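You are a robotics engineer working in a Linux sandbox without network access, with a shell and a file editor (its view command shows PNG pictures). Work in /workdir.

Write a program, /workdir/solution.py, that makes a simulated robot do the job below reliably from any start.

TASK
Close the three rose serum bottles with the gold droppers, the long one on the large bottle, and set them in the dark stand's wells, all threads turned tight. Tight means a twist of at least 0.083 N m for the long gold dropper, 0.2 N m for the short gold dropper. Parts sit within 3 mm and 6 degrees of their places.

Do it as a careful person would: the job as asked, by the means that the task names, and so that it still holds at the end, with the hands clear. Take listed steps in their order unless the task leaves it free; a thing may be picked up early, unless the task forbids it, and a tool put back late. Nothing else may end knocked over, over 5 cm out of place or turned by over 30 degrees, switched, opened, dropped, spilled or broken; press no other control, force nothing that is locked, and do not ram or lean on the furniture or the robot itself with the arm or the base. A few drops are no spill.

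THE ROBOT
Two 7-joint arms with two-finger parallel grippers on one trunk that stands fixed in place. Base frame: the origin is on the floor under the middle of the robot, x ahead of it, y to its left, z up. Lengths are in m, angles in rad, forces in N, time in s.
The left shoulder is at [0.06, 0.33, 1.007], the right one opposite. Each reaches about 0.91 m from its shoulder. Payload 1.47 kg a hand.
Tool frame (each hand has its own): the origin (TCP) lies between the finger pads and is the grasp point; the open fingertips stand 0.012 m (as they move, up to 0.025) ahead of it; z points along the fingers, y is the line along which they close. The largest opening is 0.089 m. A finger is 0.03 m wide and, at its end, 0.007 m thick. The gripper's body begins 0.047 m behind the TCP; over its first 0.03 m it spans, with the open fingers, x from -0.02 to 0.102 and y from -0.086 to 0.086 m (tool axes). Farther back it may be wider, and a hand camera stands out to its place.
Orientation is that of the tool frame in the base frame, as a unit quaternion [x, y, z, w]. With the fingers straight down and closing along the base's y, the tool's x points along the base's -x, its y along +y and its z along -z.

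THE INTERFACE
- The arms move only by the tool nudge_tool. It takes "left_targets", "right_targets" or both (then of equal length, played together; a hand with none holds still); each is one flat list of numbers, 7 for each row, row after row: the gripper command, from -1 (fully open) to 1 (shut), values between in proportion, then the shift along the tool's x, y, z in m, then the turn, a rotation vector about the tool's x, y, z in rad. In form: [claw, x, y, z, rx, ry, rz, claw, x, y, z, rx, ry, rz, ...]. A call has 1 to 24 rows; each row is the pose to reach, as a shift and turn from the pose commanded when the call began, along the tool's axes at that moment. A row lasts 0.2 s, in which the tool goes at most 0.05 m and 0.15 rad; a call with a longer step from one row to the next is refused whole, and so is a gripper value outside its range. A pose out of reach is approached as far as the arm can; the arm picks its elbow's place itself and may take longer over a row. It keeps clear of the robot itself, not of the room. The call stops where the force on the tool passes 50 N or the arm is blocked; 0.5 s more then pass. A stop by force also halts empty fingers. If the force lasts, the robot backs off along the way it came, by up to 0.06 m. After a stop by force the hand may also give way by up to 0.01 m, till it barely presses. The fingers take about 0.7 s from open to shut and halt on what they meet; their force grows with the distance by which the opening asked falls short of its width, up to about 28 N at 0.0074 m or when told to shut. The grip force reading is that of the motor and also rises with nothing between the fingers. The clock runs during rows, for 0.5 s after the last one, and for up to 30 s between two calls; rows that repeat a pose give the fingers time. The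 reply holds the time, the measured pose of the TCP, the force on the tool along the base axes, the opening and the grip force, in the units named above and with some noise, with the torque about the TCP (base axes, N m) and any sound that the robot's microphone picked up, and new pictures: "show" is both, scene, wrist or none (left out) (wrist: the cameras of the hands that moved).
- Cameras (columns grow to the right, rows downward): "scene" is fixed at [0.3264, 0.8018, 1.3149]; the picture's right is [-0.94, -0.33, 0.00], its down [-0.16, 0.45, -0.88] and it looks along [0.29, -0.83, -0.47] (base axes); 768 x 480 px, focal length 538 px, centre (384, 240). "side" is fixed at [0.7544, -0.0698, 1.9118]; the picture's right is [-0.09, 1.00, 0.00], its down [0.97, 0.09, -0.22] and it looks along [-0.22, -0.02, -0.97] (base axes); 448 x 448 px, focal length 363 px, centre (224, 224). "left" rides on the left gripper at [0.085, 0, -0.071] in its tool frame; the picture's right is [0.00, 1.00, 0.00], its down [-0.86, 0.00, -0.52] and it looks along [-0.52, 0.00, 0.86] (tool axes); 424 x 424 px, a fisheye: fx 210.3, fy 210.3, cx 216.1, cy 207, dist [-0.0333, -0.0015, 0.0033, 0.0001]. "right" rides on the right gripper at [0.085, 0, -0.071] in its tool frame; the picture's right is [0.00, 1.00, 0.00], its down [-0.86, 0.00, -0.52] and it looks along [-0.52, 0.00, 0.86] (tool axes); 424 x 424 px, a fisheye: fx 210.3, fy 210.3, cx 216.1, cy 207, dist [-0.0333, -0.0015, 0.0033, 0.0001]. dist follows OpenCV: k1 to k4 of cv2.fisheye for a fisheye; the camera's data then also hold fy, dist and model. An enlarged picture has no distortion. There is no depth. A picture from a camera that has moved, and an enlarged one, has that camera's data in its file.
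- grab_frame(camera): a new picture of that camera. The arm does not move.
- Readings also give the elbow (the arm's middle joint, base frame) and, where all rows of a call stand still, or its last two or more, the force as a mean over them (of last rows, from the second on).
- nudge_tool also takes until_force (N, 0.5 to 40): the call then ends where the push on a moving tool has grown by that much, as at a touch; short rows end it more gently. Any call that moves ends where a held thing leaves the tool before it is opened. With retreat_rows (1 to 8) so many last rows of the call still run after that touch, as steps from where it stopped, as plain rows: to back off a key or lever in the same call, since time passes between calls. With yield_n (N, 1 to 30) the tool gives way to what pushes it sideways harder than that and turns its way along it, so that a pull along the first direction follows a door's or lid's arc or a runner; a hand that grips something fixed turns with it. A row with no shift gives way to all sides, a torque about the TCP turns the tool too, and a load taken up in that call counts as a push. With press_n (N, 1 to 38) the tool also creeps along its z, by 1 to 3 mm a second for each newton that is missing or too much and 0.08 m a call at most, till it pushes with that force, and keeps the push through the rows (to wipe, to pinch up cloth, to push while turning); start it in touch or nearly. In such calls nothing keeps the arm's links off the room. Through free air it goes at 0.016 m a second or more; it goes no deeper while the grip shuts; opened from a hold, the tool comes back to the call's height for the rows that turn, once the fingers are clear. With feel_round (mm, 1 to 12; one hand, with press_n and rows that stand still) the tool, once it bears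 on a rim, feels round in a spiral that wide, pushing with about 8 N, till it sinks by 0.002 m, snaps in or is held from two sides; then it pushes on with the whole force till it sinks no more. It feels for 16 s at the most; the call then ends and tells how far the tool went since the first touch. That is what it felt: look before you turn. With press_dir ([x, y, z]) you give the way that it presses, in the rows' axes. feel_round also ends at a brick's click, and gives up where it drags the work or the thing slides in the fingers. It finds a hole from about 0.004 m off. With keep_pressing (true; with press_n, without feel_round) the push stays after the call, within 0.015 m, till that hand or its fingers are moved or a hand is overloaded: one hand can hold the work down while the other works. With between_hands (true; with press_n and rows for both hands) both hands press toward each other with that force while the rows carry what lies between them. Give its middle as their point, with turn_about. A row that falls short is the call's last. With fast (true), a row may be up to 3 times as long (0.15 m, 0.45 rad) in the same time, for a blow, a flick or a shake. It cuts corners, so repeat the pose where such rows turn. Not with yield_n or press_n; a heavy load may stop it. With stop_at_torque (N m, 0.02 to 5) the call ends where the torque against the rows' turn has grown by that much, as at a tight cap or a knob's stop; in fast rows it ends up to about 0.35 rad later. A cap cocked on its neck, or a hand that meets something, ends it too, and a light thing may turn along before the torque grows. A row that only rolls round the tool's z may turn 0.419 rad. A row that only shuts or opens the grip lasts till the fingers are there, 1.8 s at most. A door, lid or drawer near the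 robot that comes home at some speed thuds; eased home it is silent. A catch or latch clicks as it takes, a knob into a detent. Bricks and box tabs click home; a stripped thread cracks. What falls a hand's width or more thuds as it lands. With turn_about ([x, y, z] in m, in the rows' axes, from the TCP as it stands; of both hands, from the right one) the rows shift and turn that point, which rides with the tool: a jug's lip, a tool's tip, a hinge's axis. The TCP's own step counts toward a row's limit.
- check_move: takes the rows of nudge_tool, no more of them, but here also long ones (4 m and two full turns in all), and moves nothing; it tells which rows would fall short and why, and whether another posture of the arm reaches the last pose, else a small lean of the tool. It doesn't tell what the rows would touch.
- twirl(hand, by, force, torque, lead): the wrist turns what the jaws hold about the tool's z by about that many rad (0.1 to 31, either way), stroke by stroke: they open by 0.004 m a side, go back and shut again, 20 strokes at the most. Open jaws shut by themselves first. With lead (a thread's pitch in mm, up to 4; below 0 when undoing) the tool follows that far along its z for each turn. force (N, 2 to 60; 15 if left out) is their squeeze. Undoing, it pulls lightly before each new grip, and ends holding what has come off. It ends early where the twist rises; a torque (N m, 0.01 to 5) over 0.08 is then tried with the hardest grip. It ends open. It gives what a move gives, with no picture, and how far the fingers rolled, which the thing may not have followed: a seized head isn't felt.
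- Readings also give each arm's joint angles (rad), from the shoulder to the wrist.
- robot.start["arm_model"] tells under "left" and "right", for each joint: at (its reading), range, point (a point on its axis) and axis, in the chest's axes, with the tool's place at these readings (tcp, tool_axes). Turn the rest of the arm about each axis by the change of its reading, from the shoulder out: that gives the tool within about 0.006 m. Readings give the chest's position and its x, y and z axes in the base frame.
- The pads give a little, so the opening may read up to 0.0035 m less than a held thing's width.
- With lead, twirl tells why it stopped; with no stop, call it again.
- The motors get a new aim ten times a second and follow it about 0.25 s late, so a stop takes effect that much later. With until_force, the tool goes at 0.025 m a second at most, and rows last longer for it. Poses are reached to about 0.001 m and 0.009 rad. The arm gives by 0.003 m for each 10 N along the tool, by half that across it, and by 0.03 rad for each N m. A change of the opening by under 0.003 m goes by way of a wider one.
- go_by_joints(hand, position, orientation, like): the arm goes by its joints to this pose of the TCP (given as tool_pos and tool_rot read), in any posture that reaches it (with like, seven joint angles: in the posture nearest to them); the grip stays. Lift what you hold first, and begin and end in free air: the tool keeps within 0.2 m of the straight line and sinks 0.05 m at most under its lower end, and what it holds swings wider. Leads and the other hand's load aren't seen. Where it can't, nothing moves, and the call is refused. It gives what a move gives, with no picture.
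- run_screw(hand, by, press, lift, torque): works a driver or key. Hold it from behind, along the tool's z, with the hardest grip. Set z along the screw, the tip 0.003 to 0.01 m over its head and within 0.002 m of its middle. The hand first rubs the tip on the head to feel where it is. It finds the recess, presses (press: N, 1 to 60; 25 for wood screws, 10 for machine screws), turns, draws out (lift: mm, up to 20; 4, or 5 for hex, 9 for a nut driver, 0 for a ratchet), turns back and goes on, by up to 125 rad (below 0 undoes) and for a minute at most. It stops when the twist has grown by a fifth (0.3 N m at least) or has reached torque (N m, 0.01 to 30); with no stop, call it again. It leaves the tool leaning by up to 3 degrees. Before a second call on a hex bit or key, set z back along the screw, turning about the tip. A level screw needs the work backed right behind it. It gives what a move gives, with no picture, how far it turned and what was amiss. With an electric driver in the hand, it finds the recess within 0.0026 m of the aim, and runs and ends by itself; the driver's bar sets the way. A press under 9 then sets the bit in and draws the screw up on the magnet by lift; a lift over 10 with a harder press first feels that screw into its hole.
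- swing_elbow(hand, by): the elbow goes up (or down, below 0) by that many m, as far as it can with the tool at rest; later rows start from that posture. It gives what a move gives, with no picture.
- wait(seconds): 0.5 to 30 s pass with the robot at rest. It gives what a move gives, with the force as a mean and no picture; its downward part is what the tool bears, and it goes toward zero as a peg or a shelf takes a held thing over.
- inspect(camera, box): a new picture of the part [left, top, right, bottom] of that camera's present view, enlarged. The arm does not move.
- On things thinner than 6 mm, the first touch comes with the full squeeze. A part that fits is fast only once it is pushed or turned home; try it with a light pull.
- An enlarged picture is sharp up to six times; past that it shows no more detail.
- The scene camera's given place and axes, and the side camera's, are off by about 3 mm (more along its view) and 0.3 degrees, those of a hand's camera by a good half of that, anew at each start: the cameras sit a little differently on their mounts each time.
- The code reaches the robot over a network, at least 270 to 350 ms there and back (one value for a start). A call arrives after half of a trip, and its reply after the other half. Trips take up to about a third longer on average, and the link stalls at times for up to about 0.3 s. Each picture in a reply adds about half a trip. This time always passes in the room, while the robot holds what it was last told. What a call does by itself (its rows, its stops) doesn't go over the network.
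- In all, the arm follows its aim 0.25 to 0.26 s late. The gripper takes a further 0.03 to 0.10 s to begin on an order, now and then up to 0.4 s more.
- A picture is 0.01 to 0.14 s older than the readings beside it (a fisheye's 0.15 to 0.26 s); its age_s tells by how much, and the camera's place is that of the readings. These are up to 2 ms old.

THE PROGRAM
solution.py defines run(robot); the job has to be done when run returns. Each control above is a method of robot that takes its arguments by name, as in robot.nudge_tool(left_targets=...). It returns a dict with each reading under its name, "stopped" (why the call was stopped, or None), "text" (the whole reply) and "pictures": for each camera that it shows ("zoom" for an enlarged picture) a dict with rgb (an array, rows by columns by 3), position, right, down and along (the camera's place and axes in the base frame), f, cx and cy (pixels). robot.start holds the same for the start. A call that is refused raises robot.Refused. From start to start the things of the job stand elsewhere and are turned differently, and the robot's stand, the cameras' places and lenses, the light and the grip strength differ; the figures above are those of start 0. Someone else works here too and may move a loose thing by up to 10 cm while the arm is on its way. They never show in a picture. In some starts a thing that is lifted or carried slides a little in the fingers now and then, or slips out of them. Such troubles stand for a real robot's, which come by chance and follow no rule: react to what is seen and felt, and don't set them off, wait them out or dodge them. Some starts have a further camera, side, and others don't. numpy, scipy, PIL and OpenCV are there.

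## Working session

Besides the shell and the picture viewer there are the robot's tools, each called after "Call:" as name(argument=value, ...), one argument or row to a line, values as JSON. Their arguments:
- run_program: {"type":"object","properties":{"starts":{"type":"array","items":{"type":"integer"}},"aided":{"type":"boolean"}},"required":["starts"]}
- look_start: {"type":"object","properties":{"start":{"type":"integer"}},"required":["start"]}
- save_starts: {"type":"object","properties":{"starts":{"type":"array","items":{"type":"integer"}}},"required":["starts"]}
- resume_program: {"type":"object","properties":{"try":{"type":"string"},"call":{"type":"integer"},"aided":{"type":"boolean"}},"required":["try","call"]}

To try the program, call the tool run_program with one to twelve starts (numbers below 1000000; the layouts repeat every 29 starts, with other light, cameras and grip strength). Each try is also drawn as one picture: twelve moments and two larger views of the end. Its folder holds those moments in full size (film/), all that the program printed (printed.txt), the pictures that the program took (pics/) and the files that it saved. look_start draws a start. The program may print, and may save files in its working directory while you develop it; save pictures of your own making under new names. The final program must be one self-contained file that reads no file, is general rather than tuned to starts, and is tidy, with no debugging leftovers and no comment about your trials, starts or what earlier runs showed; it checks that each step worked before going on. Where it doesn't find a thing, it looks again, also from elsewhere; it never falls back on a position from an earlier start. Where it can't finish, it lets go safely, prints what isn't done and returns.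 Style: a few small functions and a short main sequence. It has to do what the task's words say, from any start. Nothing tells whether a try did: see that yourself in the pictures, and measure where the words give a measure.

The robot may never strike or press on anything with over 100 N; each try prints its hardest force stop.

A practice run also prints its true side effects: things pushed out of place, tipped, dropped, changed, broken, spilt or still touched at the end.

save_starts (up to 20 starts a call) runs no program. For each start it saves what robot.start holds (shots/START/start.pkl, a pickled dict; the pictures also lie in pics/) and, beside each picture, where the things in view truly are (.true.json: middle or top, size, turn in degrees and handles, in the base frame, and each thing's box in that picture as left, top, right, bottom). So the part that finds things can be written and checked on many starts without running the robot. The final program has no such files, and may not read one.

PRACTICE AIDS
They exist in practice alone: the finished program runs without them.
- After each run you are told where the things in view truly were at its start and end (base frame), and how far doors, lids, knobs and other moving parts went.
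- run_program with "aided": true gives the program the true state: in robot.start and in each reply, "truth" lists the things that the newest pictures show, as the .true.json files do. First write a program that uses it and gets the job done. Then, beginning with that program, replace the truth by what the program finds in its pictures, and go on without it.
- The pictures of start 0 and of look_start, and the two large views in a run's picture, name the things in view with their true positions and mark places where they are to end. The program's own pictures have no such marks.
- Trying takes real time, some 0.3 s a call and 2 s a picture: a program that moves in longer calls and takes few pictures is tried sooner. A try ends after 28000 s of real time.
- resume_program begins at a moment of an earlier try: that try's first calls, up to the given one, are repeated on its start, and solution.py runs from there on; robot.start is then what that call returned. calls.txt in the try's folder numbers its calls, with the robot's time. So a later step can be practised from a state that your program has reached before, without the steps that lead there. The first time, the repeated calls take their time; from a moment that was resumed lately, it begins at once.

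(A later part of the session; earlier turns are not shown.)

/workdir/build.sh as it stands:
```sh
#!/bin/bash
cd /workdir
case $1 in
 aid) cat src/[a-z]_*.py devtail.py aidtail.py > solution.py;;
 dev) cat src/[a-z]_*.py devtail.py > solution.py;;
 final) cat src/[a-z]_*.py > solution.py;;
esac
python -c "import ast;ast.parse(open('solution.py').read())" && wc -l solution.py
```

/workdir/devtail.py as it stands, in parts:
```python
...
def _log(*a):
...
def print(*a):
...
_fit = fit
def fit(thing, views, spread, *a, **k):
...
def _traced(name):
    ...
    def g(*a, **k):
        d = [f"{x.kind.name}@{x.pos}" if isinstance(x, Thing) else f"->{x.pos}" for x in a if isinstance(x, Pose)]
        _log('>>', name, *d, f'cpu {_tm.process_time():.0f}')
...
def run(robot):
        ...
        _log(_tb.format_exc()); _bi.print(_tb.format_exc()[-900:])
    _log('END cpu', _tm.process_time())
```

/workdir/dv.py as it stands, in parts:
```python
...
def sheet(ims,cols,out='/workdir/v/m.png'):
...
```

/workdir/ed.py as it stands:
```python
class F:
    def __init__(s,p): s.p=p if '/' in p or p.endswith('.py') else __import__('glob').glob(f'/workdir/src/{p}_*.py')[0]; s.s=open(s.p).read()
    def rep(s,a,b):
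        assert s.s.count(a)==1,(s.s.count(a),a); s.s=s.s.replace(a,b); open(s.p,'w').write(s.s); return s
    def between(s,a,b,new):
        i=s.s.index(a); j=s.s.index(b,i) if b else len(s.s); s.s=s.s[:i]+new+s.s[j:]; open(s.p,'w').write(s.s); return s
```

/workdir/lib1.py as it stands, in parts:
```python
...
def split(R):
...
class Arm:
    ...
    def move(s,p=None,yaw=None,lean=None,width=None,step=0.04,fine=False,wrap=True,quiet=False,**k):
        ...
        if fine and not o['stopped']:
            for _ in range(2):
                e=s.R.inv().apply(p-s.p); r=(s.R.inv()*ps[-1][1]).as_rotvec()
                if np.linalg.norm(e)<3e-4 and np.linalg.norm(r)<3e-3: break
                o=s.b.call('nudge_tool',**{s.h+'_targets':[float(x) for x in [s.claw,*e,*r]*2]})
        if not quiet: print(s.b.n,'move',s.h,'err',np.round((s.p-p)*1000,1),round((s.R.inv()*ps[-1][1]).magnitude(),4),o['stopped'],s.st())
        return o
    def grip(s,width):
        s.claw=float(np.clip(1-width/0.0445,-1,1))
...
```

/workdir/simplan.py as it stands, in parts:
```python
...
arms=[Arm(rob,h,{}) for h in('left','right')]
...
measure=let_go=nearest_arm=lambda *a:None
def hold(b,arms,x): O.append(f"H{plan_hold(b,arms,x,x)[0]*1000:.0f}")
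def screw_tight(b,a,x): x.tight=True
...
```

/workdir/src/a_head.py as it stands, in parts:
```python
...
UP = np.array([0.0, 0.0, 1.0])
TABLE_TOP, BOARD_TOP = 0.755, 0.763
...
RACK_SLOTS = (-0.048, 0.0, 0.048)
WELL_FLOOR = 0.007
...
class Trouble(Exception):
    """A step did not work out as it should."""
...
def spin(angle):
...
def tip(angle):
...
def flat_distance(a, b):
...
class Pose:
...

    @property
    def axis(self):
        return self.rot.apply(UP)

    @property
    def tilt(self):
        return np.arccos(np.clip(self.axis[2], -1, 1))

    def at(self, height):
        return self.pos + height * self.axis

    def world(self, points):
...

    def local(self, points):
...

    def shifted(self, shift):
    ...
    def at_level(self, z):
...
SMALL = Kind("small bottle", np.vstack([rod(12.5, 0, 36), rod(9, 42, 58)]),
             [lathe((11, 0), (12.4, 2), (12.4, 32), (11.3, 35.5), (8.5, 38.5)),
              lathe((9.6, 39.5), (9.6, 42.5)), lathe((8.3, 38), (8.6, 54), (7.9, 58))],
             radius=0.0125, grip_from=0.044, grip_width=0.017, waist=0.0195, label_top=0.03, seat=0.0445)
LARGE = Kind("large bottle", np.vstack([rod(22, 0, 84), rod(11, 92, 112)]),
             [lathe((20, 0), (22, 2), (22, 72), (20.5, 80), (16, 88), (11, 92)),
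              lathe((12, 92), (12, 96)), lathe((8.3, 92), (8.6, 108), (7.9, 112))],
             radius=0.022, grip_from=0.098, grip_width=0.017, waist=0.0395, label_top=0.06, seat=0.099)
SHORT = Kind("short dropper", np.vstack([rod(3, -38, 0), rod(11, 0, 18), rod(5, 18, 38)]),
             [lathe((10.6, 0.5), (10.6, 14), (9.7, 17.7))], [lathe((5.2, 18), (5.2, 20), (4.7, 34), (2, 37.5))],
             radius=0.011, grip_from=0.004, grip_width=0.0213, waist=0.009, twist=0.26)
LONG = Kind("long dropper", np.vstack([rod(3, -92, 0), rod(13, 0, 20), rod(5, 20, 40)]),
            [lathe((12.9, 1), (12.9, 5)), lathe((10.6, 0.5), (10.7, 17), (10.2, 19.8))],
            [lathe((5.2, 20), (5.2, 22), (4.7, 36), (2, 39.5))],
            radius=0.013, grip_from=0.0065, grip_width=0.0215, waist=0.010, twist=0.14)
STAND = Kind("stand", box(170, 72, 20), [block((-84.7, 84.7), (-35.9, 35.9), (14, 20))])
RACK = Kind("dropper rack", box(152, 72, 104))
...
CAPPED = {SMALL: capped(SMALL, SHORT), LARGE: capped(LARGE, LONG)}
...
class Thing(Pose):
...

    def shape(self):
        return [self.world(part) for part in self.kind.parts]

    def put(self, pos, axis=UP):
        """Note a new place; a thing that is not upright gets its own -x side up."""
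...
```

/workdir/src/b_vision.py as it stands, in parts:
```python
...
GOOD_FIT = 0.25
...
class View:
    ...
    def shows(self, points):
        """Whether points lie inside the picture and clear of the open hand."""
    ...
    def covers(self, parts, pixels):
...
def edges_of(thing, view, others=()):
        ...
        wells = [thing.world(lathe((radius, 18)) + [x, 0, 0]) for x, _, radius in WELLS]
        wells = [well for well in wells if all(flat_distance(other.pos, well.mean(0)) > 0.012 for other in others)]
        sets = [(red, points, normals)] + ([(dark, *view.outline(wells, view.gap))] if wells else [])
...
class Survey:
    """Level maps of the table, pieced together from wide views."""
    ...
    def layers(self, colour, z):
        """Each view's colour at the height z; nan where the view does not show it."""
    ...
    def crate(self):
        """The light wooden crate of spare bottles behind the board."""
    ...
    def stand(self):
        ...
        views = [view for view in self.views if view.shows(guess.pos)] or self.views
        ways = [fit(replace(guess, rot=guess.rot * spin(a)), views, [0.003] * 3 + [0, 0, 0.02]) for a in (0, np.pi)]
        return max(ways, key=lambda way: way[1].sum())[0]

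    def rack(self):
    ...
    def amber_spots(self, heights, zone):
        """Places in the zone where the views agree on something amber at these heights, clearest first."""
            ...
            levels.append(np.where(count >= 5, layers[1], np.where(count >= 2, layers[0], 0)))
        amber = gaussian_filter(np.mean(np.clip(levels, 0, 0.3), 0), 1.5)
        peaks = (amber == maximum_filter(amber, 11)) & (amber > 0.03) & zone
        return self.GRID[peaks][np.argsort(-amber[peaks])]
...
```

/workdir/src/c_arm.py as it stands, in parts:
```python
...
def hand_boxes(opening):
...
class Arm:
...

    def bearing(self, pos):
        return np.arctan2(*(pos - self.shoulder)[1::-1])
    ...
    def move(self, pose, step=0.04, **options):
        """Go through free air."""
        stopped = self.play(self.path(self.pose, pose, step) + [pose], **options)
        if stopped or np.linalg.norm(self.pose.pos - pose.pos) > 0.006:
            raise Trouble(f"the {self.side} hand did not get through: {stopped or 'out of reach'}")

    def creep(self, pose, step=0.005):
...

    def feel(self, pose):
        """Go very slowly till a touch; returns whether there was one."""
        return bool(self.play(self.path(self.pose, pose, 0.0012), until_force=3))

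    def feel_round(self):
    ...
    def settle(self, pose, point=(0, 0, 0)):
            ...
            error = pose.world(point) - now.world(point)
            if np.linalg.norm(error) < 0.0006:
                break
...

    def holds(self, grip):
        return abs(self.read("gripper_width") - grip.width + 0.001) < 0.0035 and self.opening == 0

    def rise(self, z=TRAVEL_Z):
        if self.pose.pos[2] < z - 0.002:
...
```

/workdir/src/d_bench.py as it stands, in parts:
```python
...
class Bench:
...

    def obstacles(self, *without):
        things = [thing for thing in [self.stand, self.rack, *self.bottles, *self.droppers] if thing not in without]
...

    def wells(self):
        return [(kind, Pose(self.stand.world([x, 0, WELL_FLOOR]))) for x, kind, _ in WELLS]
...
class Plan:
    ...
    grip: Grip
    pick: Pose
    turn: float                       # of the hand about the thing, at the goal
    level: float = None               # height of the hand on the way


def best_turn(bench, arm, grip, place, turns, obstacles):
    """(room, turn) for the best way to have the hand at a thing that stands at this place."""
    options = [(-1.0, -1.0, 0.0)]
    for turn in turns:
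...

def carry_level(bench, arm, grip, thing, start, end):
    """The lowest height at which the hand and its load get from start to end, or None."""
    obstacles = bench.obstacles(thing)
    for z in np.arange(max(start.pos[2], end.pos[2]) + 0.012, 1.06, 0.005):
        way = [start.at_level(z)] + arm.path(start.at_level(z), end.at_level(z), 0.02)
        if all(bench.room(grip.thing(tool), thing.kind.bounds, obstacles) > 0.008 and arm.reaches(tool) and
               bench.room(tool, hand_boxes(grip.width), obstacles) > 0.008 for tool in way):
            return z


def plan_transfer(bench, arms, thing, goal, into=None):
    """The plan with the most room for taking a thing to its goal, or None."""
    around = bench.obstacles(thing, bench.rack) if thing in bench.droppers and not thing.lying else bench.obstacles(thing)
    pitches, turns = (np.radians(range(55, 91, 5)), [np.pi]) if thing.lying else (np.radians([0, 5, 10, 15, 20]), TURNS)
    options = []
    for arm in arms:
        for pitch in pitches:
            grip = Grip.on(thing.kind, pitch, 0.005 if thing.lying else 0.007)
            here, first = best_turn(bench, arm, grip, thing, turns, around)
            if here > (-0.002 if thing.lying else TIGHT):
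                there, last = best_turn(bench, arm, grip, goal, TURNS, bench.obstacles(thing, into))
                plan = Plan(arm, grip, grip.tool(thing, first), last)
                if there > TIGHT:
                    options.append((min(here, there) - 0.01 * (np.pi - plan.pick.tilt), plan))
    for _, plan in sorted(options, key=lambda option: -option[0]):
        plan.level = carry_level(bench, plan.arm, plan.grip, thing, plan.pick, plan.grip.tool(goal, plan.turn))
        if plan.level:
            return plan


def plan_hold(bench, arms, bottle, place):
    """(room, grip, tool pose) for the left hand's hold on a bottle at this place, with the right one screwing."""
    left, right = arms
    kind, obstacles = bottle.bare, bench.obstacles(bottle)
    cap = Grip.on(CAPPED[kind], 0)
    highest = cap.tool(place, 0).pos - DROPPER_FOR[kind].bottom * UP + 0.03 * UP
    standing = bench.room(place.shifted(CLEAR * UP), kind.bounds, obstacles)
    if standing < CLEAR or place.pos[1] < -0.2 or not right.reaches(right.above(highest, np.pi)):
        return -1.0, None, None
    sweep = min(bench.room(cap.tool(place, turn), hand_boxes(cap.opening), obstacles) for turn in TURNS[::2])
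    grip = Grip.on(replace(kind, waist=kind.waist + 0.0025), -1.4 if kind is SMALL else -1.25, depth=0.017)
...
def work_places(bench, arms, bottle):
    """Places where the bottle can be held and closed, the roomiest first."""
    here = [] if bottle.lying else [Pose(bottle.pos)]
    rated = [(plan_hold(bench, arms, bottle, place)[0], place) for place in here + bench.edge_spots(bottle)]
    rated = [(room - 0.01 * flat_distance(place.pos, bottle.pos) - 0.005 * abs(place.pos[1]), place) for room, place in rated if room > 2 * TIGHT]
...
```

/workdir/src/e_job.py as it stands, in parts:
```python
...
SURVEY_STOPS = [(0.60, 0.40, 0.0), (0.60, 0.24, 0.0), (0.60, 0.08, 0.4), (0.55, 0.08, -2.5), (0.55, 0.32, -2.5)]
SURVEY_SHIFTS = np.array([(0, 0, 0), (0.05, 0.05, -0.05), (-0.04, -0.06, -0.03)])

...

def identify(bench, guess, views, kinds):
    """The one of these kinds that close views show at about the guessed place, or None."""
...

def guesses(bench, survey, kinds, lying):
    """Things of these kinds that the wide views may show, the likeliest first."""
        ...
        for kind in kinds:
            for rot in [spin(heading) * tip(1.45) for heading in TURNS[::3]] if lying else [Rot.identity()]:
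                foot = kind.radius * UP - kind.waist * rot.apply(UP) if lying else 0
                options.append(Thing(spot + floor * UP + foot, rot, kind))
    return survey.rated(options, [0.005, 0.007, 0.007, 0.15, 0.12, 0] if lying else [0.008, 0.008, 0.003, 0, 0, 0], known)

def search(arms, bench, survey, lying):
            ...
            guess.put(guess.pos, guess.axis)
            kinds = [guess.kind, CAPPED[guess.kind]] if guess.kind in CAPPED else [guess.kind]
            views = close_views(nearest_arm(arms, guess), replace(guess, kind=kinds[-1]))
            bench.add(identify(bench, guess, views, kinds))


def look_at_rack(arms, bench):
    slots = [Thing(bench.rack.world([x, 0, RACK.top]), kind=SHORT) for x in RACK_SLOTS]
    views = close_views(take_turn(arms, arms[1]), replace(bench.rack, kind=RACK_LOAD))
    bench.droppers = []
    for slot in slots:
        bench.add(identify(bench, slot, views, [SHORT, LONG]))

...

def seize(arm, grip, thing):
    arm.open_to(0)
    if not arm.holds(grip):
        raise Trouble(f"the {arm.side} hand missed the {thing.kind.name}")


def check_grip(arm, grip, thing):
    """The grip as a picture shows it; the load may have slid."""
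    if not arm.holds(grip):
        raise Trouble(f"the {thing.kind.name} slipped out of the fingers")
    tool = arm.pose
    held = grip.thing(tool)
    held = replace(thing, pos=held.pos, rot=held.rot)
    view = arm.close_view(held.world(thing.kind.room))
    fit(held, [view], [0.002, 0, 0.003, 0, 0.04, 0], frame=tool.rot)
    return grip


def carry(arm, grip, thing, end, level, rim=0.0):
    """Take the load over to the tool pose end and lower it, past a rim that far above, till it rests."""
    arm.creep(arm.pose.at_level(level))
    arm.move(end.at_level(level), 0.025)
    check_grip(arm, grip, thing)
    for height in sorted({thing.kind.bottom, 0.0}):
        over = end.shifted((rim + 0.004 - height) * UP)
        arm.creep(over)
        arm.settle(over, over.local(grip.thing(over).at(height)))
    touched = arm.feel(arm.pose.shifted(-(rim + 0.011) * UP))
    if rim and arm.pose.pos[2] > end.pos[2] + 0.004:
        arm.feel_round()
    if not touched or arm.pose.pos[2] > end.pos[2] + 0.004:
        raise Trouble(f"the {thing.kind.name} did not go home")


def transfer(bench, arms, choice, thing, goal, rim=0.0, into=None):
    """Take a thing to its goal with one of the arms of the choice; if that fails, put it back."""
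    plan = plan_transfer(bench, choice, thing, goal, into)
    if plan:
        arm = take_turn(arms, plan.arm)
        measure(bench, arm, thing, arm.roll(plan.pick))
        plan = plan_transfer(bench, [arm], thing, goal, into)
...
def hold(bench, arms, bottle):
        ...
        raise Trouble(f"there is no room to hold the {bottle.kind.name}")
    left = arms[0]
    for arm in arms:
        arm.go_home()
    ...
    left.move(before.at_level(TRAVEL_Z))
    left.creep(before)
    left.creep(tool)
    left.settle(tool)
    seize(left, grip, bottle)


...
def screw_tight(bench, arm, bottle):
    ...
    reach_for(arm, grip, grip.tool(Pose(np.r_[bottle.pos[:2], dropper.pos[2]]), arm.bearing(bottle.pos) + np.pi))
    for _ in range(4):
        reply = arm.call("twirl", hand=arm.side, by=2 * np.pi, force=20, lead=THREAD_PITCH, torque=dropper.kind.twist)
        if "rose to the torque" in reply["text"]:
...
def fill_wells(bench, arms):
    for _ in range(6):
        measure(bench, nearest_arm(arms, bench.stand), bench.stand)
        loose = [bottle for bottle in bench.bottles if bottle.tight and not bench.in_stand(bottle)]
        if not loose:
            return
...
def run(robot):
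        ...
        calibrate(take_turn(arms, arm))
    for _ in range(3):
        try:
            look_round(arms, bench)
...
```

View /workdir/v/m.png

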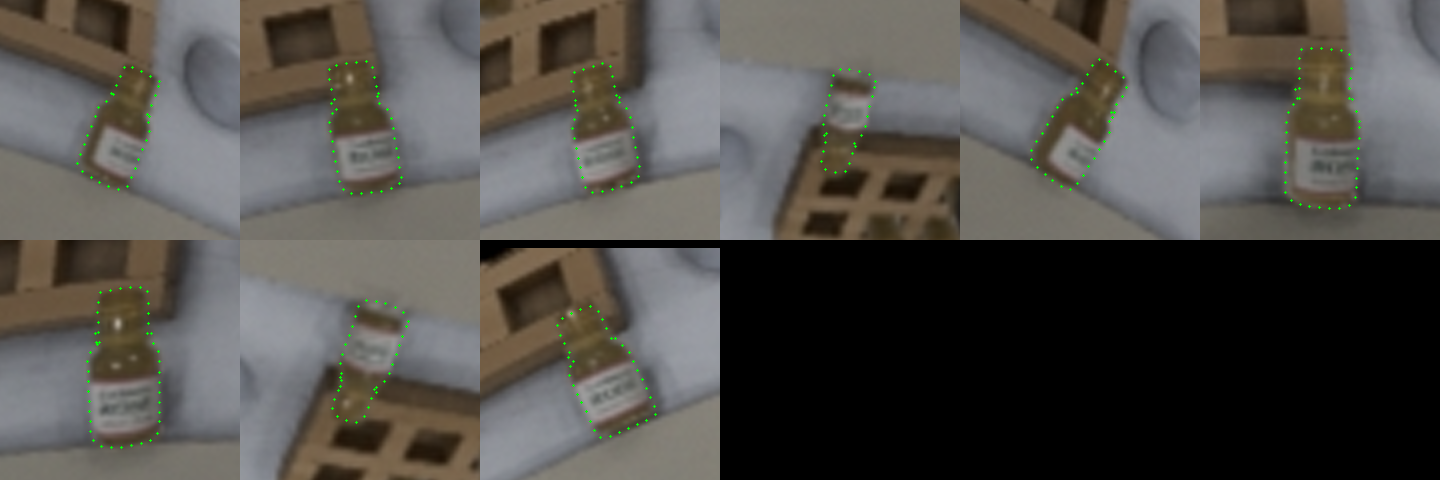

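```bash
cd /workdir && python - <<'EOF'
from ed import F
F('a').rep('grip_from=0.044, grip_width=0.017','grip_from=0.044, grip_width=0.016').rep('grip_from=0.098, grip_width=0.017','grip_from=0.098, grip_width=0.016').rep('grip_width=0.0215','grip_width=0.024')
F('b').rep('''        amber = gaussian_filter(np.mean(np.clip(levels, 0, 0.3), 0), 1.5)
        peaks = (amber == maximum_filter(amber, 11)) & (amber > 0.03) & zone''','''        amber = gaussian_filter(np.mean(np.clip(levels, 0, 0.3), 0) * zone, 1.5)
        peaks = (amber == maximum_filter(amber, 11)) & (amber > 0.03)''').rep('''        ways = [fit(replace(guess, rot=guess.rot * spin(a)), views, [0.003] * 3 + [0, 0, 0.02]) for a in (0, np.pi)]
''','''        ways = [fit(way, views, [0.003] * 3 + [0, 0, 0.02]) for way in (guess, guess.reversed())]
''').rep('> 0.012 for other','> 0.008 for other')
F('a').rep('''    def shape(self):
''','''    def reversed(self):
        return replace(self, rot=self.rot * spin(np.pi))

    def shape(self):
''')
F('c').rep('''        stopped = self.play(self.path(self.pose, pose, step) + [pose], **options)
        if stopped or np.linalg.norm(self.pose.pos - pose.pos) > 0.006:
            raise Trouble(f"the {self.side} hand did not get through: {stopped or 'out of reach'}")
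''','''        for _ in range(2):
            if self.play(self.path(self.pose, pose, step) + [pose], **options):
                raise Trouble(f"the {self.side} hand met something on its way")
            if np.linalg.norm(self.pose.pos - pose.pos) < 0.005:
                return
        raise Trouble(f"the {self.side} hand could not reach its place")
''').rep('''    def feel(self, pose):
        """Go very slowly till a touch; returns whether there was one."""
        return bool(self.play(self.path(self.pose, pose, 0.0012), until_force=3))
''','''    def feel(self, z, step=0.0012):
        """Go down toward the height z till a touch; returns whether there was one."""
        return bool(self.play(self.path(self.pose, self.pose.at_level(z), step), until_force=3)) or self.pressing
''').rep('''            if np.linalg.norm(error) < 0.0006:''','''            if np.linalg.norm(error) < 0.0006 or self.pressing:''').rep('''    def holds(self, grip):
        return abs(self.read("gripper_width") - grip.width + 0.001) < 0.0035 and self.opening == 0

''','').rep('''    def bearing(self, pos):''','''    @property
    def loaded(self):
        return self.opening == 0 and self.read("gripper_width") > 0.003

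    @property
    def pressing(self):
        return self.read("contact_force")[2] > 2.5

    def bearing(self, pos):''')
F('d').between('def carry_level(','def plan_hold(','''def carry_level(bench, arm, grip, thing, start, end):
    """The lowest height at which the hand and its load get from start to end, or None."""
    obstacles, load = bench.obstacles(thing), thing.kind.bounds - [[0, 0], [0, 0], [SLIDE, 0]]
    for z in np.arange(max(start.pos[2], end.pos[2]) + 0.012, 1.07, 0.005):
        way = [start.at_level(z)] + arm.path(start.at_level(z), end.at_level(z), 0.02)
        if all(bench.room(grip.thing(tool), load, obstacles) > 0.006 and arm.reaches(tool) and
               bench.room(tool, hand_boxes(grip.width), obstacles) > 0.008 for tool in way):
            return z


def plan_transfer(bench, arms, thing, goal, into=None):
    """The plan with the most room for taking a thing to its goal, or None."""
    around = bench.obstacles(thing, bench.rack) if thing in bench.droppers and not thing.lying else bench.obstacles(thing)
    pitches, turns = (np.radians(range(55, 91, 5)), [np.pi]) if thing.lying else (np.radians([0, 5, 10, 15, 20]), TURNS)
    options = []
    for arm in arms:
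        for pitch in pitches:
            grip = Grip.on(thing.kind, pitch, 0.005 if thing.lying else 0.007)
            here, first = best_turn(bench, arm, grip, thing, turns, around)
            if here > (-0.002 if thing.lying else TIGHT):
                there, last = best_turn(bench, arm, grip, goal, TURNS, bench.obstacles(thing, into))
                plan = Plan(arm, grip, grip.tool(thing, first), goal, last)
                if there > TIGHT:
                    options.append((min(here, there) - 0.01 * (np.pi - plan.pick.tilt), plan))
    for _, plan in sorted(options, key=lambda option: -option[0]):
        plan.level = carry_level(bench, plan.arm, plan.grip, thing, plan.pick, plan.end)
        if plan.level:
            return plan


def plan_put_down(bench, arm, grip, thing):
    """A plan for getting a load safely out of the hand, or None."""
    places, into = (parking_places(bench, [arm], thing), None) if thing in bench.bottles else (bench.free_slots(thing), bench.rack)
    for place in places:
        room, turn = best_turn(bench, arm, grip, place, TURNS, bench.obstacles(thing, into))
        plan = Plan(arm, grip, arm.pose, place, turn)
        plan.level = room > TIGHT and carry_level(bench, arm, grip, thing, plan.pick, plan.end)
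        if plan.level:
            return plan


''').rep('''    pick: Pose
''','''    pick: Pose                        # of the hand
    goal: Pose                        # of the thing
''').rep('''on the way
''','''on the way

    @property
    def end(self):
        return self.grip.tool(self.goal, self.turn)
''').rep('''TURNS = ''','''SLIDE = 0.011                         # allowance for a load that slides in the fingers
TURNS = ''').rep('''    def wells(self):''','''    def slots(self):
        return [Thing(self.rack.world([x, 0, RACK.top]), kind=SHORT) for x in RACK_SLOTS]

    def free_slots(self, dropper):
        return [slot for slot in self.slots() if all(flat_distance(slot.pos, other.pos) > 0.02 for other in self.others(dropper))]

    def wells(self):''').rep('''    def obstacles(self, *without):''','''    def others(self, thing):
        return [other for other in self.bottles + self.droppers if other is not thing]

    def obstacles(self, *without):''')
e=F('e')
e.between('def identify(','def guesses(','''def identify(bench, views, options, known=None):
    """The one of these guesses that close views bear out, with its place corrected, or None."""
    turns = [0.05] * 3 if options[0].lying else [0, 0, 0.02 * (options[0].kind is STAND)]
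    fits = [fit(guess, views, [0.004, 0.004, 0.003] + turns, bench.others(known)) for guess in options]
    found, scores = max(fits, key=lambda pair: pair[1].mean())
    if found.kind is not STAND:
        found.put(found.pos, found.axis)
    return found if scores.min() > GOOD_FIT else None


def measure(bench, arm, thing, roll=None):
    """Correct a thing's place from close by."""
    options = [thing, thing.reversed()] if thing.kind is STAND else [thing]
    found = identify(bench, close_views(arm, thing, roll), options, thing)
    if not found:
        raise Trouble(f"the {thing.kind.name} is not where it was")
    thing.pos, thing.rot = found.pos, found.rot


''')
e.rep('''            for rot in [spin(heading) * tip(1.45) for heading in TURNS[::3]] if lying else [Rot.identity()]:
                foot = kind.radius * UP - kind.waist * rot.apply(UP) if lying else 0
                options.append(Thing(spot + floor * UP + foot, rot, kind))
''','''            if not lying:
                options.append(Thing(spot + floor * UP, kind=kind))
                continue
            for heading, share in np.ndindex(8, 2 if kind in CAPPED else 1):
                rot = spin(heading * np.pi / 4) * tip(1.45)
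                options.append(Thing(spot + (floor + kind.radius) * UP - (1 + share) * kind.waist * rot.apply(UP), rot, kind))
''')
e.rep('''            kinds = [guess.kind, CAPPED[guess.kind]] if guess.kind in CAPPED else [guess.kind]
            views = close_views(nearest_arm(arms, guess), replace(guess, kind=kinds[-1]))
            bench.add(identify(bench, guess, views, kinds))
''','''            options = [guess, replace(guess, kind=CAPPED[guess.kind])] if guess.kind in CAPPED else [guess]
            bench.add(identify(bench, close_views(nearest_arm(arms, guess), options[-1]), options))
''')
e.rep('''    slots = [Thing(bench.rack.world([x, 0, RACK.top]), kind=SHORT) for x in RACK_SLOTS]
''','').rep('''    for slot in slots:
        bench.add(identify(bench, slot, views, [SHORT, LONG]))''','''    for slot in bench.slots():
        bench.add(identify(bench, views, [slot, replace(slot, kind=LONG)]))''')
e.rep('(-0.04, -0.06, -0.03)','(0.03, -0.07, -0.07)')
e.between('def seize(','def hold(','''def seize(arm, grip, thing):
    arm.open_to(0)
    if abs(arm.read("gripper_width") - grip.width) > 0.0036:
        arm.open_to(grip.opening)
        raise Trouble(f"the {arm.side} hand missed the {thing.kind.name}")


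def check_grip(bench, plan, thing):
    """See that the load is still in the hand, and how far it has slid."""
    arm, tool = plan.arm, plan.arm.pose
    if not arm.loaded:
        raise Trouble(f"the {thing.kind.name} slipped out of the fingers")
    held = replace(thing, **vars(plan.grip.thing(tool)))
    held, _ = fit(held, [arm.close_view(held.world(thing.kind.room))], [0, 0, 0.005, 0, 0, 0], bench.others(thing))
    plan.grip.origin = tool.local(held.pos)


def carry(bench, plan, thing, rim=0.0):
    """Take the load over to its goal, lower it past a rim that far above, and let go when it rests."""
    arm, grip = plan.arm, plan.grip
    arm.creep(arm.pose.at_level(plan.level))
    arm.move(plan.end.at_level(plan.level), 0.025)
    for lowest in sorted({thing.kind.bottom, 0.0}):
        for gap in (SLIDE + 0.002, 0.004):
            check_grip(bench, plan, thing)
            over = plan.end.shifted((rim + gap - lowest) * UP)
            touched = arm.feel(over.pos[2], 0.004)
            arm.settle(over, grip.origin + over.rot.inv().apply(lowest * UP))
    touched = touched or arm.feel(plan.end.pos[2] - SLIDE)
    for searching in (True, False):
        if arm.pose.pos[2] > plan.end.pos[2] + 0.003:
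            check_grip(bench, plan, thing)
        if arm.pose.pos[2] > plan.end.pos[2] + max(0.004, SLIDE * (rim == 0)):
            if not searching or not rim:
                raise Trouble(f"the {thing.kind.name} did not go home")
            arm.feel_round()
    if not touched or not arm.loaded:
        raise Trouble(f"the {thing.kind.name} did not come to rest")
    thing.put(np.r_[grip.thing(arm.pose).pos[:2], plan.goal.pos[2]])
    arm.open_to(grip.opening)
    arm.rise()


def transfer(bench, arms, choice, thing, goal, rim=0.0, into=None):
    """Take a thing to its goal with one of the arms of the choice; if that fails, put it down safely."""
    plan = plan_transfer(bench, choice, thing, goal, into)
    if plan:
        arm = take_turn(arms, plan.arm)
        measure(bench, arm, thing, arm.roll(plan.pick))
        plan = plan_transfer(bench, [arm], thing, goal, into)
    if not plan:
        raise Trouble(f"there is no room to move the {thing.kind.name}")
    reach_for(arm, plan.grip, plan.pick)
    seize(arm, plan.grip, thing)
    plan.grip = plan.grip.as_found(arm.pose, thing)
    try:
        carry(bench, plan, thing, rim)
    except Trouble:
        plan = arm.loaded and plan_put_down(bench, arm, plan.grip, thing)
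        if plan:
            carry(bench, plan, thing)
        raise
    return arm


''')
e.rep('''        measure(bench, nearest_arm(arms, bench.stand), bench.stand)
        loose = [bottle for bottle in bench.bottles if bottle.tight and not bench.in_stand(bottle)]
''','''        measure(bench, nearest_arm(arms, bench.stand), bench.stand)
        loose = [bottle for bottle in bench.bottles if bottle.tight and not bench.in_stand(bottle)]
''').rep('for _ in range(3):\n        try:','for _ in range(4):\n        try:')
F('devtail.py').rep("""for x in a if isinstance(x, Pose)]""","""for x in [getattr(y, 'end', y) for y in a] if isinstance(x, Pose)]""")
EOF
grep -h 'FIT' runs/010_start*/log.txt | grep -v STAND | python -c "
import sys,re,numpy as np
g=[];b=[]
for l in sys.stdin:
    sc=np.array(re.search(r'sc \[([^]]*)\]',l).group(1).split(),float); m=re.search(r'err \[([^]]*)\]',l)
    if len(sc)<2 or not m: continue
    e=np.array(m.group(1).split(),float)
    (g if np.linalg.norm(e[:2])<6 else b).append((sc.min(),l.split()[1],np.linalg.norm(e[:2])))
print(len(g),len(b)); print(sorted((round(x[0],2),x[1],int(x[2])) for x in b)[-14:])
" | sed 's/np.float64//g'
cat > t.py <<'EOF'
from sv import *
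for f in sorted(glob.glob('runs/010_start8/*wide.pkl'))[:2]+sorted(glob.glob('runs/010_start23/*wide.pkl'))[:1]:
    d=load(f); s=Survey(d['views']); b=Bench(); b.furnish(s); T=[t for t in d['truth'] if 'centre' in t]
    b.droppers=b.slots(); G=guesses(b,s,{SMALL,LARGE},False); print([(g.kind.name[0],near(T,g.pos)) for g in G])
    for g in G[:2]: b.add(g)
    t=time.time()
    for g in guesses(b,s,{SMALL},True)[:4]: print('  lying',g.at(.029),g.axis,near(T,g.at(.029)))
    print(time.time()-t,b.crate.pos)
EOF
python t.py
```

```text
546 206
[((0.37), 'SHORT', 47), ((0.37), 'SHORT', 48), ((0.37), 'SHORT', 222), ((0.37), 'SHORT', 222), ((0.38), 'SHORT', 47), ((0.38), 'SHORT', 47), ((0.38), 'SHORT', 47), ((0.38), 'SHORT', 47), ((0.38), 'SHORT', 47), ((0.38), 'SHORT', 47), ((0.38), 'SHORT', 47), ((0.38), 'SHORT', 47), ((0.39), 'SHORT', 47), ((0.4), 'SHORT', 142)]
[('l', ('large rose', 1)), ('s', ('small rose', 0)), ('s', ('small rose', 15)), ('s', ('large rose', 9)), ('s', ('small rose', 98)), ('s', ('small rose', 98)), ('l', ('small rose', 48)), ('l', ('small rose', 120))]
  lying [0.8086 0.2219 0.7741] [-0.8507  0.0331  0.5246] ('small rose', 23)
  lying [0.8081 0.2218 0.7748] [-0.8589  0.1548  0.4881] ('small rose', 23)
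  lying [0.8151 0.2219 0.7777] [-0.971   0.0155  0.2388] ('small rose', 30)
  lying [0.8081 0.2219 0.7749] [-0.8589  0.1547  0.4882] ('small rose', 23)
7.144318580627441 [0.848 0.3   0.755]
[('l', ('large rose', 1)), ('s', ('small rose', 0)), ('s', ('small rose', 16)), ('s', ('large rose', 13)), ('l', ('small rose', 33)), ('l', ('small rose', 68))]
  lying [0.8192 0.2225 0.774 ] [-0.9569  0.0086  0.2903] ('small rose', 34)
  lying [0.8169 0.2224 0.7767] [-0.9746  0.0596  0.216 ] ('small rose', 31)
  lying [0.8114 0.2207 0.7708] [ 0.9901 -0.0861 -0.1107] ('small rose', 26)
  lying [0.8082 0.2216 0.774 ] [-0.8588  0.1549  0.4883] ('small rose', 23)
6.036797523498535 [0.85  0.3   0.755]
[('s', ('small rose', 1)), ('l', ('large rose', 0)), ('s', ('small rose', 15)), ('s', ('large rose', 17)), ('l', ('small rose', 30))]
  lying [0.6926 0.2827 0.7769] [ 0.8512 -0.0063  0.5249] ('small rose', 1)
  lying [0.6926 0.2828 0.7768] [ 0.8512 -0.0016  0.5249] ('small rose', 1)
  lying [0.6926 0.2816 0.7791] [0.8593 0.155  0.4875] ('small rose', 1)
  lying [0.6926 0.2815 0.7792] [0.8589 0.1547 0.4881] ('small rose', 2)
6.4221954345703125 [0.754 0.248 0.755]
```

```bash
cd /workdir && python - <<'EOF'
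from ed import F
F('e').rep('''    return survey.rated(options, [0.005, 0.007, 0.007, 0.15, 0.12, 0] if lying else [0.008, 0.008, 0.003, 0, 0, 0], known)
''','''    spread = [0.005, 0.007, 0.007, 0.15, 0.12, 0] if lying else [0.008, 0.008, 0.003, 0, 0, 0]
    return [thing for thing in survey.rated(options, spread, known) if not bench.crate.covers(thing.at(thing.kind.waist))]
''')
EOF
python t.py | grep -v '^\['; grep -h 'FIT' runs/010_start*/log.txt | grep -v -E 'STAND|SHORT|LONG' | python -c "
import sys,re,numpy as np
g=[];b=[]
for l in sys.stdin:
    sc=np.array(re.search(r'sc \[([^]]*)\]',l).group(1).split(),float); m=re.search(r'err \[([^]]*)\]',l)
    if len(sc)<2: continue
    e=np.array(m.group(1).split(),float) if m else np.ones(3)*999
    (g if np.linalg.norm(e[:2])<6 else b).append((sc.min(),l.split()[1],np.linalg.norm(e[:2])))
print(len(g),len(b)); print(sorted((round(x[0],2),x[1],int(x[2])) for x in b)[-12:])
" | sed 's/np.float64//g'; grep -h FOUND runs/010_start8/log.txt | head -6
```

```text
  lying [0.8024 0.2345 0.7777] [ 0.3492  0.8891 -0.2957] ('small rose', 21)
5.087207794189453 [0.848 0.3   0.755]
  lying [0.8114 0.2207 0.7708] [ 0.9901 -0.0861 -0.1107] ('small rose', 26)
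  lying [0.811  0.2211 0.7709] [ 0.9268 -0.2227 -0.3025] ('small rose', 26)
  lying [0.8112 0.2205 0.7703] [ 0.9692 -0.1298 -0.2094] ('small rose', 26)
  lying [0.8111 0.221  0.771 ] [ 0.9269 -0.2227 -0.3022] ('small rose', 26)
5.162587881088257 [0.85  0.3   0.755]
  lying [0.6926 0.2827 0.7769] [ 0.8512 -0.0063  0.5249] ('small rose', 1)
  lying [0.6926 0.2828 0.7768] [ 0.8512 -0.0016  0.5249] ('small rose', 1)
  lying [0.6926 0.2816 0.7791] [0.8593 0.155  0.4875] ('small rose', 1)
  lying [0.6926 0.2815 0.7792] [0.8589 0.1547 0.4881] ('small rose', 2)
6.039230108261108 [0.754 0.248 0.755]
383 15
[((0.07), 'CSMALL', 14), ((0.09), 'SMALL', 7), ((0.1), 'SMALL', 9), ((0.1), 'SMALL', 10), ((0.1), 'SMALL', 132), ((0.11), 'CSMALL', 165), ((0.11), 'SMALL', 6), ((0.11), 'SMALL', 9), ((0.13), 'SMALL', 164), ((0.16), 'SMALL', 18), ((0.16), 'SMALL', 18), ((0.18), 'SMALL', 20)]
   FOUND LARGE [0.5629 0.3225 0.7643] tilt 0 False
   FOUND SMALL [ 0.6183 -0.0631  0.7637] tilt 0 False
   FOUND SHORT [ 0.6934 -0.1517  0.8682] tilt 0 False
   FOUND LONG [ 0.6931 -0.1043  0.868 ] tilt 0 False
   FOUND SHORT [ 0.6928 -0.0567  0.8681] tilt 0 False
   FOUND CSMALL [0.5764 0.0054 0.7629] tilt 0 True
```

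```bash
cd /workdir && python - <<'EOF'
from ed import F
F('e').between('''        floor = bench.floor(spot) + WELL''','''    spread = [0.005''','''        spot[2] = bench.floor(spot) + WELL_FLOOR * bench.stand.covers(spot)
        for kind in kinds:
            options += ways_to_lie(kind, spot) if lying else [Thing(spot, kind=kind)]
''').rep('def guesses(','''def ways_to_lie(kind, spot):
    """A thing lying flat or propped up, with its waist or its shoulder over a spot on the table."""
    for heading, tilt, height in product(TURNS[::3], (1.55, 1.15), (kind.waist, 2 * kind.waist)):
        rot = spin(heading) * tip(tilt)
        yield Thing(spot + kind.radius * UP - height * rot.apply(UP) * [1, 1, 0], rot, kind)


def guesses(''')
F('a').rep('''field, replace
''','''field, replace
from itertools import product
''')
EOF
python t.py | grep -v '^\['
```

```text
  lying [0.7924 0.2286 0.8015] [-0.027   0.6584  0.7522] ('small rose', 9)
  lying [0.7915 0.2287 0.8035] [-0.0323  0.6653  0.7459] ('small rose', 9)
  lying [0.79   0.2106 0.7941] [-0.4973 -0.5422  0.6773] ('small rose', 12)
  lying [0.803  0.2356 0.7766] [ 0.3453  0.8562 -0.3842] ('small rose', 22)
8.008353471755981 [0.848 0.3   0.755]
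  lying [0.8111 0.2208 0.7707] [ 0.9985 -0.0531 -0.0101] ('small rose', 26)
  lying [0.8117 0.2205 0.7699] [ 0.9826 -0.0869 -0.164 ] ('small rose', 26)
  lying [0.8107 0.2211 0.7714] [ 0.9033 -0.1998 -0.3796] ('small rose', 25)
  lying [0.812  0.2204 0.7696] [ 0.9638 -0.1187 -0.2387] ('small rose', 27)
8.472399711608887 [0.85  0.3   0.755]
  lying [0.6928 0.2828 0.7769] [ 0.7948 -0.0331  0.606 ] ('small rose', 1)
  lying [0.6927 0.2828 0.777 ] [ 0.7943 -0.0351  0.6065] ('small rose', 1)
  lying [0.6927 0.2828 0.777 ] [ 0.7697 -0.064   0.6352] ('small rose', 1)
  lying [0.6925 0.2828 0.7769] [ 0.763  -0.0575  0.6439] ('small rose', 1)
10.776414394378662 [0.754 0.248 0.755]
```

```bash
cd /workdir && cat > t.py <<'EOF'
from sv import *
f=sorted(glob.glob('runs/010_start8/*wide.pkl'))[0]
d=load(f); s=Survey(d['views']); b=Bench(); b.furnish(s); T=[t for t in d['truth'] if 'centre' in t]
zone = ~b.crate.covers(s.GRID) & (s.X > b.edge) & (s.X < b.crate.pos[0] - 0.04)
S=s.amber_spots(BOARD_TOP+np.array([0.006, 0.013, 0.02]),zone); print(S[:10,:2].tolist())
c=np.array([.785,.222,.776]); sp=[p for p in S if flat_distance(p,c)<.03][0]; sp[2]=.755
for g in list(ways_to_lie(SMALL,sp))[:4]:
    V=[v for v in d['views'] if v.shows(g.at(.02))]
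    r,sc=fit(g,V,np.array([0.005, 0.007, 0.007, 0.15, 0.12, 0]),frame=g.rot); print(g.at(.029),'->',r.at(.029),r.axis,sc.round(2))
ims=[]
for z in (.769,.776,.783):
    L=np.sort(s.layers(yellow,z)-s.casts,0)
    for im in (L[0],L[1],np.nanmedian(L,0)):
        ims.append(cv2.resize(np.clip(np.nan_to_num(im)*600+60,0,255).astype(np.uint8)[205:255,366:416],None,fx=3,fy=3,interpolation=0)[...,None].repeat(3,2))
sheet(ims,9)
EOF
python t.py
```

```text
[[0.6160000000000003, -0.06399999999999961], [0.7980000000000005, 0.22200000000000064], [0.5580000000000003, 0.3180000000000007]]
[0.8075 0.222  0.7681] -> [0.8136 0.221  0.7706] [ 0.9191 -0.1247 -0.3738] [0.3  0.29 0.27 0.2  0.27 0.18]
[0.788  0.222  0.7681] -> [0.8122 0.2207 0.7715] [ 0.9122 -0.1037 -0.3965] [0.28 0.29 0.27 0.2  0.27 0.18]
[0.8067 0.222  0.7793] -> [0.814  0.2227 0.7721] [0.9897 0.0122 0.1428] [0.35 0.31 0.24 0.21 0.27 0.08]
[0.7889 0.222  0.7793] -> [0.8141 0.2229 0.7722] [0.9934 0.0106 0.1144] [0.36 0.31 0.23 0.2  0.27 0.09]
```

View /workdir/v/m.png

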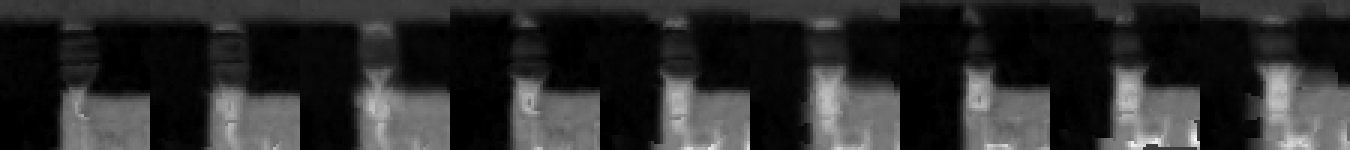

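```bash
cd /workdir && python - <<'EOF'
from ed import F
F('b').rep('''        keep = (thing.local(points)[:, 2] > thing.kind.label_top) | thing.lying
''','''        heights = thing.local(points)[:, 2]
        keep = (heights > thing.kind.label_top) | ((heights < 0.005) & thing.lying)
''')
EOF
cat > t.py <<'EOF'
from sv import *
for f in sorted(glob.glob('runs/010_start8/*wide.pkl'))[:2]+sorted(glob.glob('runs/010_start8/*wide.pkl'))[3:4]+sorted(glob.glob('runs/010_start23/*wide.pkl'))[:1]:
    d=load(f); s=Survey(d['views']); b=Bench(); b.furnish(s); T=[t for t in d['truth'] if 'centre' in t]
    b.droppers=b.slots()
    for t in T:
        if 'rose' in t['name'] and not t['tilt']: b.add(Thing(np.r_[t['centre'][:2],.763],kind=SMALL if 'small' in t['name'] else LARGE))
    t=time.time()
    for g in guesses(b,s,{SMALL},True)[:3]: print('  lying',g.at(.029),g.axis,near(T,g.at(.029)))
    print(time.time()-t,b.crate.pos)
for n in ('062_014','149_024'):
    d=load(f'runs/010_start23/d{n}_fit.pkl'); r,sc=fit(d['thing'],d['views'],d['spread']); print(r.at(.029),np.degrees(r.tilt),r.axis,sc)
EOF
python t.py
```

```text
  lying [0.8012 0.2444 0.7991] [-0.0257  0.8151  0.5788] ('small rose', 27)
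  lying [0.8094 0.2258 0.7905] [ 0.9418  0.334  -0.038 ] ('small rose', 24)
  lying [0.7939 0.2359 0.7866] [-0.4385 -0.7967  0.4159] ('small rose', 16)
7.131505727767944 [0.848 0.3   0.755]
  lying [0.7838 0.2226 0.776 ] [ 0.9351 -0.0029  0.3545] ('small rose', 1)
  lying [0.8113 0.2209 0.7699] [ 0.9984 -0.0554  0.0145] ('small rose', 26)
  lying [0.7842 0.2213 0.7733] [0.837  0.12   0.5339] ('small rose', 1)
7.044689178466797 [0.85  0.3   0.755]
  lying [0.809  0.2257 0.7903] [ 0.9288  0.369  -0.0342] ('small rose', 24)
  lying [0.7938 0.2304 0.7879] [-0.4781 -0.7773  0.409 ] ('small rose', 12)
  lying [0.7935 0.232  0.7877] [-0.4691 -0.7799  0.4144] ('small rose', 13)
7.173804759979248 [0.846 0.3   0.755]
  lying [0.6925 0.2833 0.7778] [-0.9101 -0.1202 -0.3965] ('small rose', 1)
  lying [0.6925 0.2833 0.7779] [-0.9106 -0.1158 -0.3967] ('small rose', 1)
  lying [0.6931 0.2838 0.7787] [-0.9025 -0.1988 -0.3822] ('small rose', 1)
10.574656248092651 [0.754 0.248 0.755]
[0.6933 0.2829 0.7794] 57.212386235697394 [ 0.8405 -0.0163  0.5415] [0.3558 0.3816]
[0.6933 0.2824 0.7806] 56.6972816418853 [ 0.8358 -0.0021  0.5491] [0.2965 0.3618]
```

```bash
cd /workdir && python - <<'EOF'
from ed import F
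F('e').between('def ways_to_lie(','def guesses(','''def ways_to_lie(kind, spot):
    """A thing lying flat or propped up, with its waist or its shoulder over a spot on the table."""
    for heading, tilt, height in product(TURNS[::3], (1.57, 1.33, 1.09), (kind.waist, 2 * kind.waist)):
        rot = spin(heading) * tip(tilt)
        yield Thing(spot + kind.radius * np.sin(tilt) * UP - height * rot.apply(UP) * [1, 1, 0], rot, kind)


''').rep('[0.005, 0.007, 0.007, 0.15, 0.12, 0] if lying','[0.005, 0.005, 0, 0, 0, 0.15] if lying')
F('b').rep('fit(guess, views, spread, others, guess.rot)','fit(guess, views, spread, others)')
EOF
python t.py
```

```text
  lying [0.783  0.2226 0.7795] [ 0.8866 -0.0041  0.4625] ('small rose', 2)
  lying [0.7834 0.2229 0.7741] [ 0.9711 -0.0136  0.2385] ('small rose', 1)
  lying [0.7834 0.2248 0.7795] [ 0.8601 -0.2154  0.4625] ('small rose', 3)
10.804277658462524 [0.848 0.3   0.755]
  lying [0.7836 0.2228 0.7795] [ 0.8866 -0.005   0.4625] ('small rose', 1)
  lying [0.7838 0.2226 0.7741] [0.9711 0.0137 0.2385] ('small rose', 1)
  lying [0.8121 0.2204 0.7675] [ 0.9967 -0.0808  0.0008] ('small rose', 27)
11.098425149917603 [0.85  0.3   0.755]
  lying [0.7832 0.2228 0.7795] [0.8866 0.0032 0.4625] ('small rose', 1)
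  lying [0.7834 0.2229 0.7741] [ 0.9711 -0.0092  0.2385] ('small rose', 1)
  lying [0.7833 0.225  0.7795] [ 0.8601 -0.2154  0.4625] ('small rose', 3)
12.48101806640625 [0.846 0.3   0.755]
  lying [0.6924 0.2819 0.7795] [0.8853 0.0481 0.4625] ('small rose', 1)
  lying [0.6926 0.2819 0.7795] [0.8853 0.0489 0.4625] ('small rose', 1)
  lying [0.6928 0.2873 0.7675] [-0.9531 -0.3027  0.0008] ('small rose', 4)
15.426931142807007 [0.754 0.248 0.755]
[0.6933 0.2829 0.7794] 57.212386235697394 [ 0.8405 -0.0163  0.5415] [0.3558 0.3816]
[0.6933 0.2824 0.7806] 56.6972816418853 [ 0.8358 -0.0021  0.5491] [0.2965 0.3618]
```

```bash
cd /workdir && python - <<'EOF'
from ed import F
F('d').rep('''    here = [] if bottle.lying else [Pose(bottle.pos)]
''','''    stands_firm = not bottle.lying and np.ptp(bench.floor(bottle.world(bottle.kind.room))) == 0
    here = [Pose(bottle.pos)] if stands_firm else []
''')
F('e').rep('''    left = arms[0]
''','''    left, right = arms
''').rep('''    left.creep(before)
    left.creep(tool)
''','''    left.creep(before)
    measure(bench, right, bottle)
    tool = Pose(bottle.pos - tool.rot.apply(grip.origin), tool.rot)
    left.creep(tool)
''')
F('devtail.py').rep("""    _log('END cpu'""","""    _log('END cpu'""")
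EOF
python simplan.py 23 && ./build.sh dev
```

```text
23 sm:l60@0.04 H12 sh:r0 sm:l0@-0.05 H11 sh:r0 la:l0@-0.13 H12 lo:r0 sm:l0W sm:l0W la:l0W 27s
1300 solution.py
```

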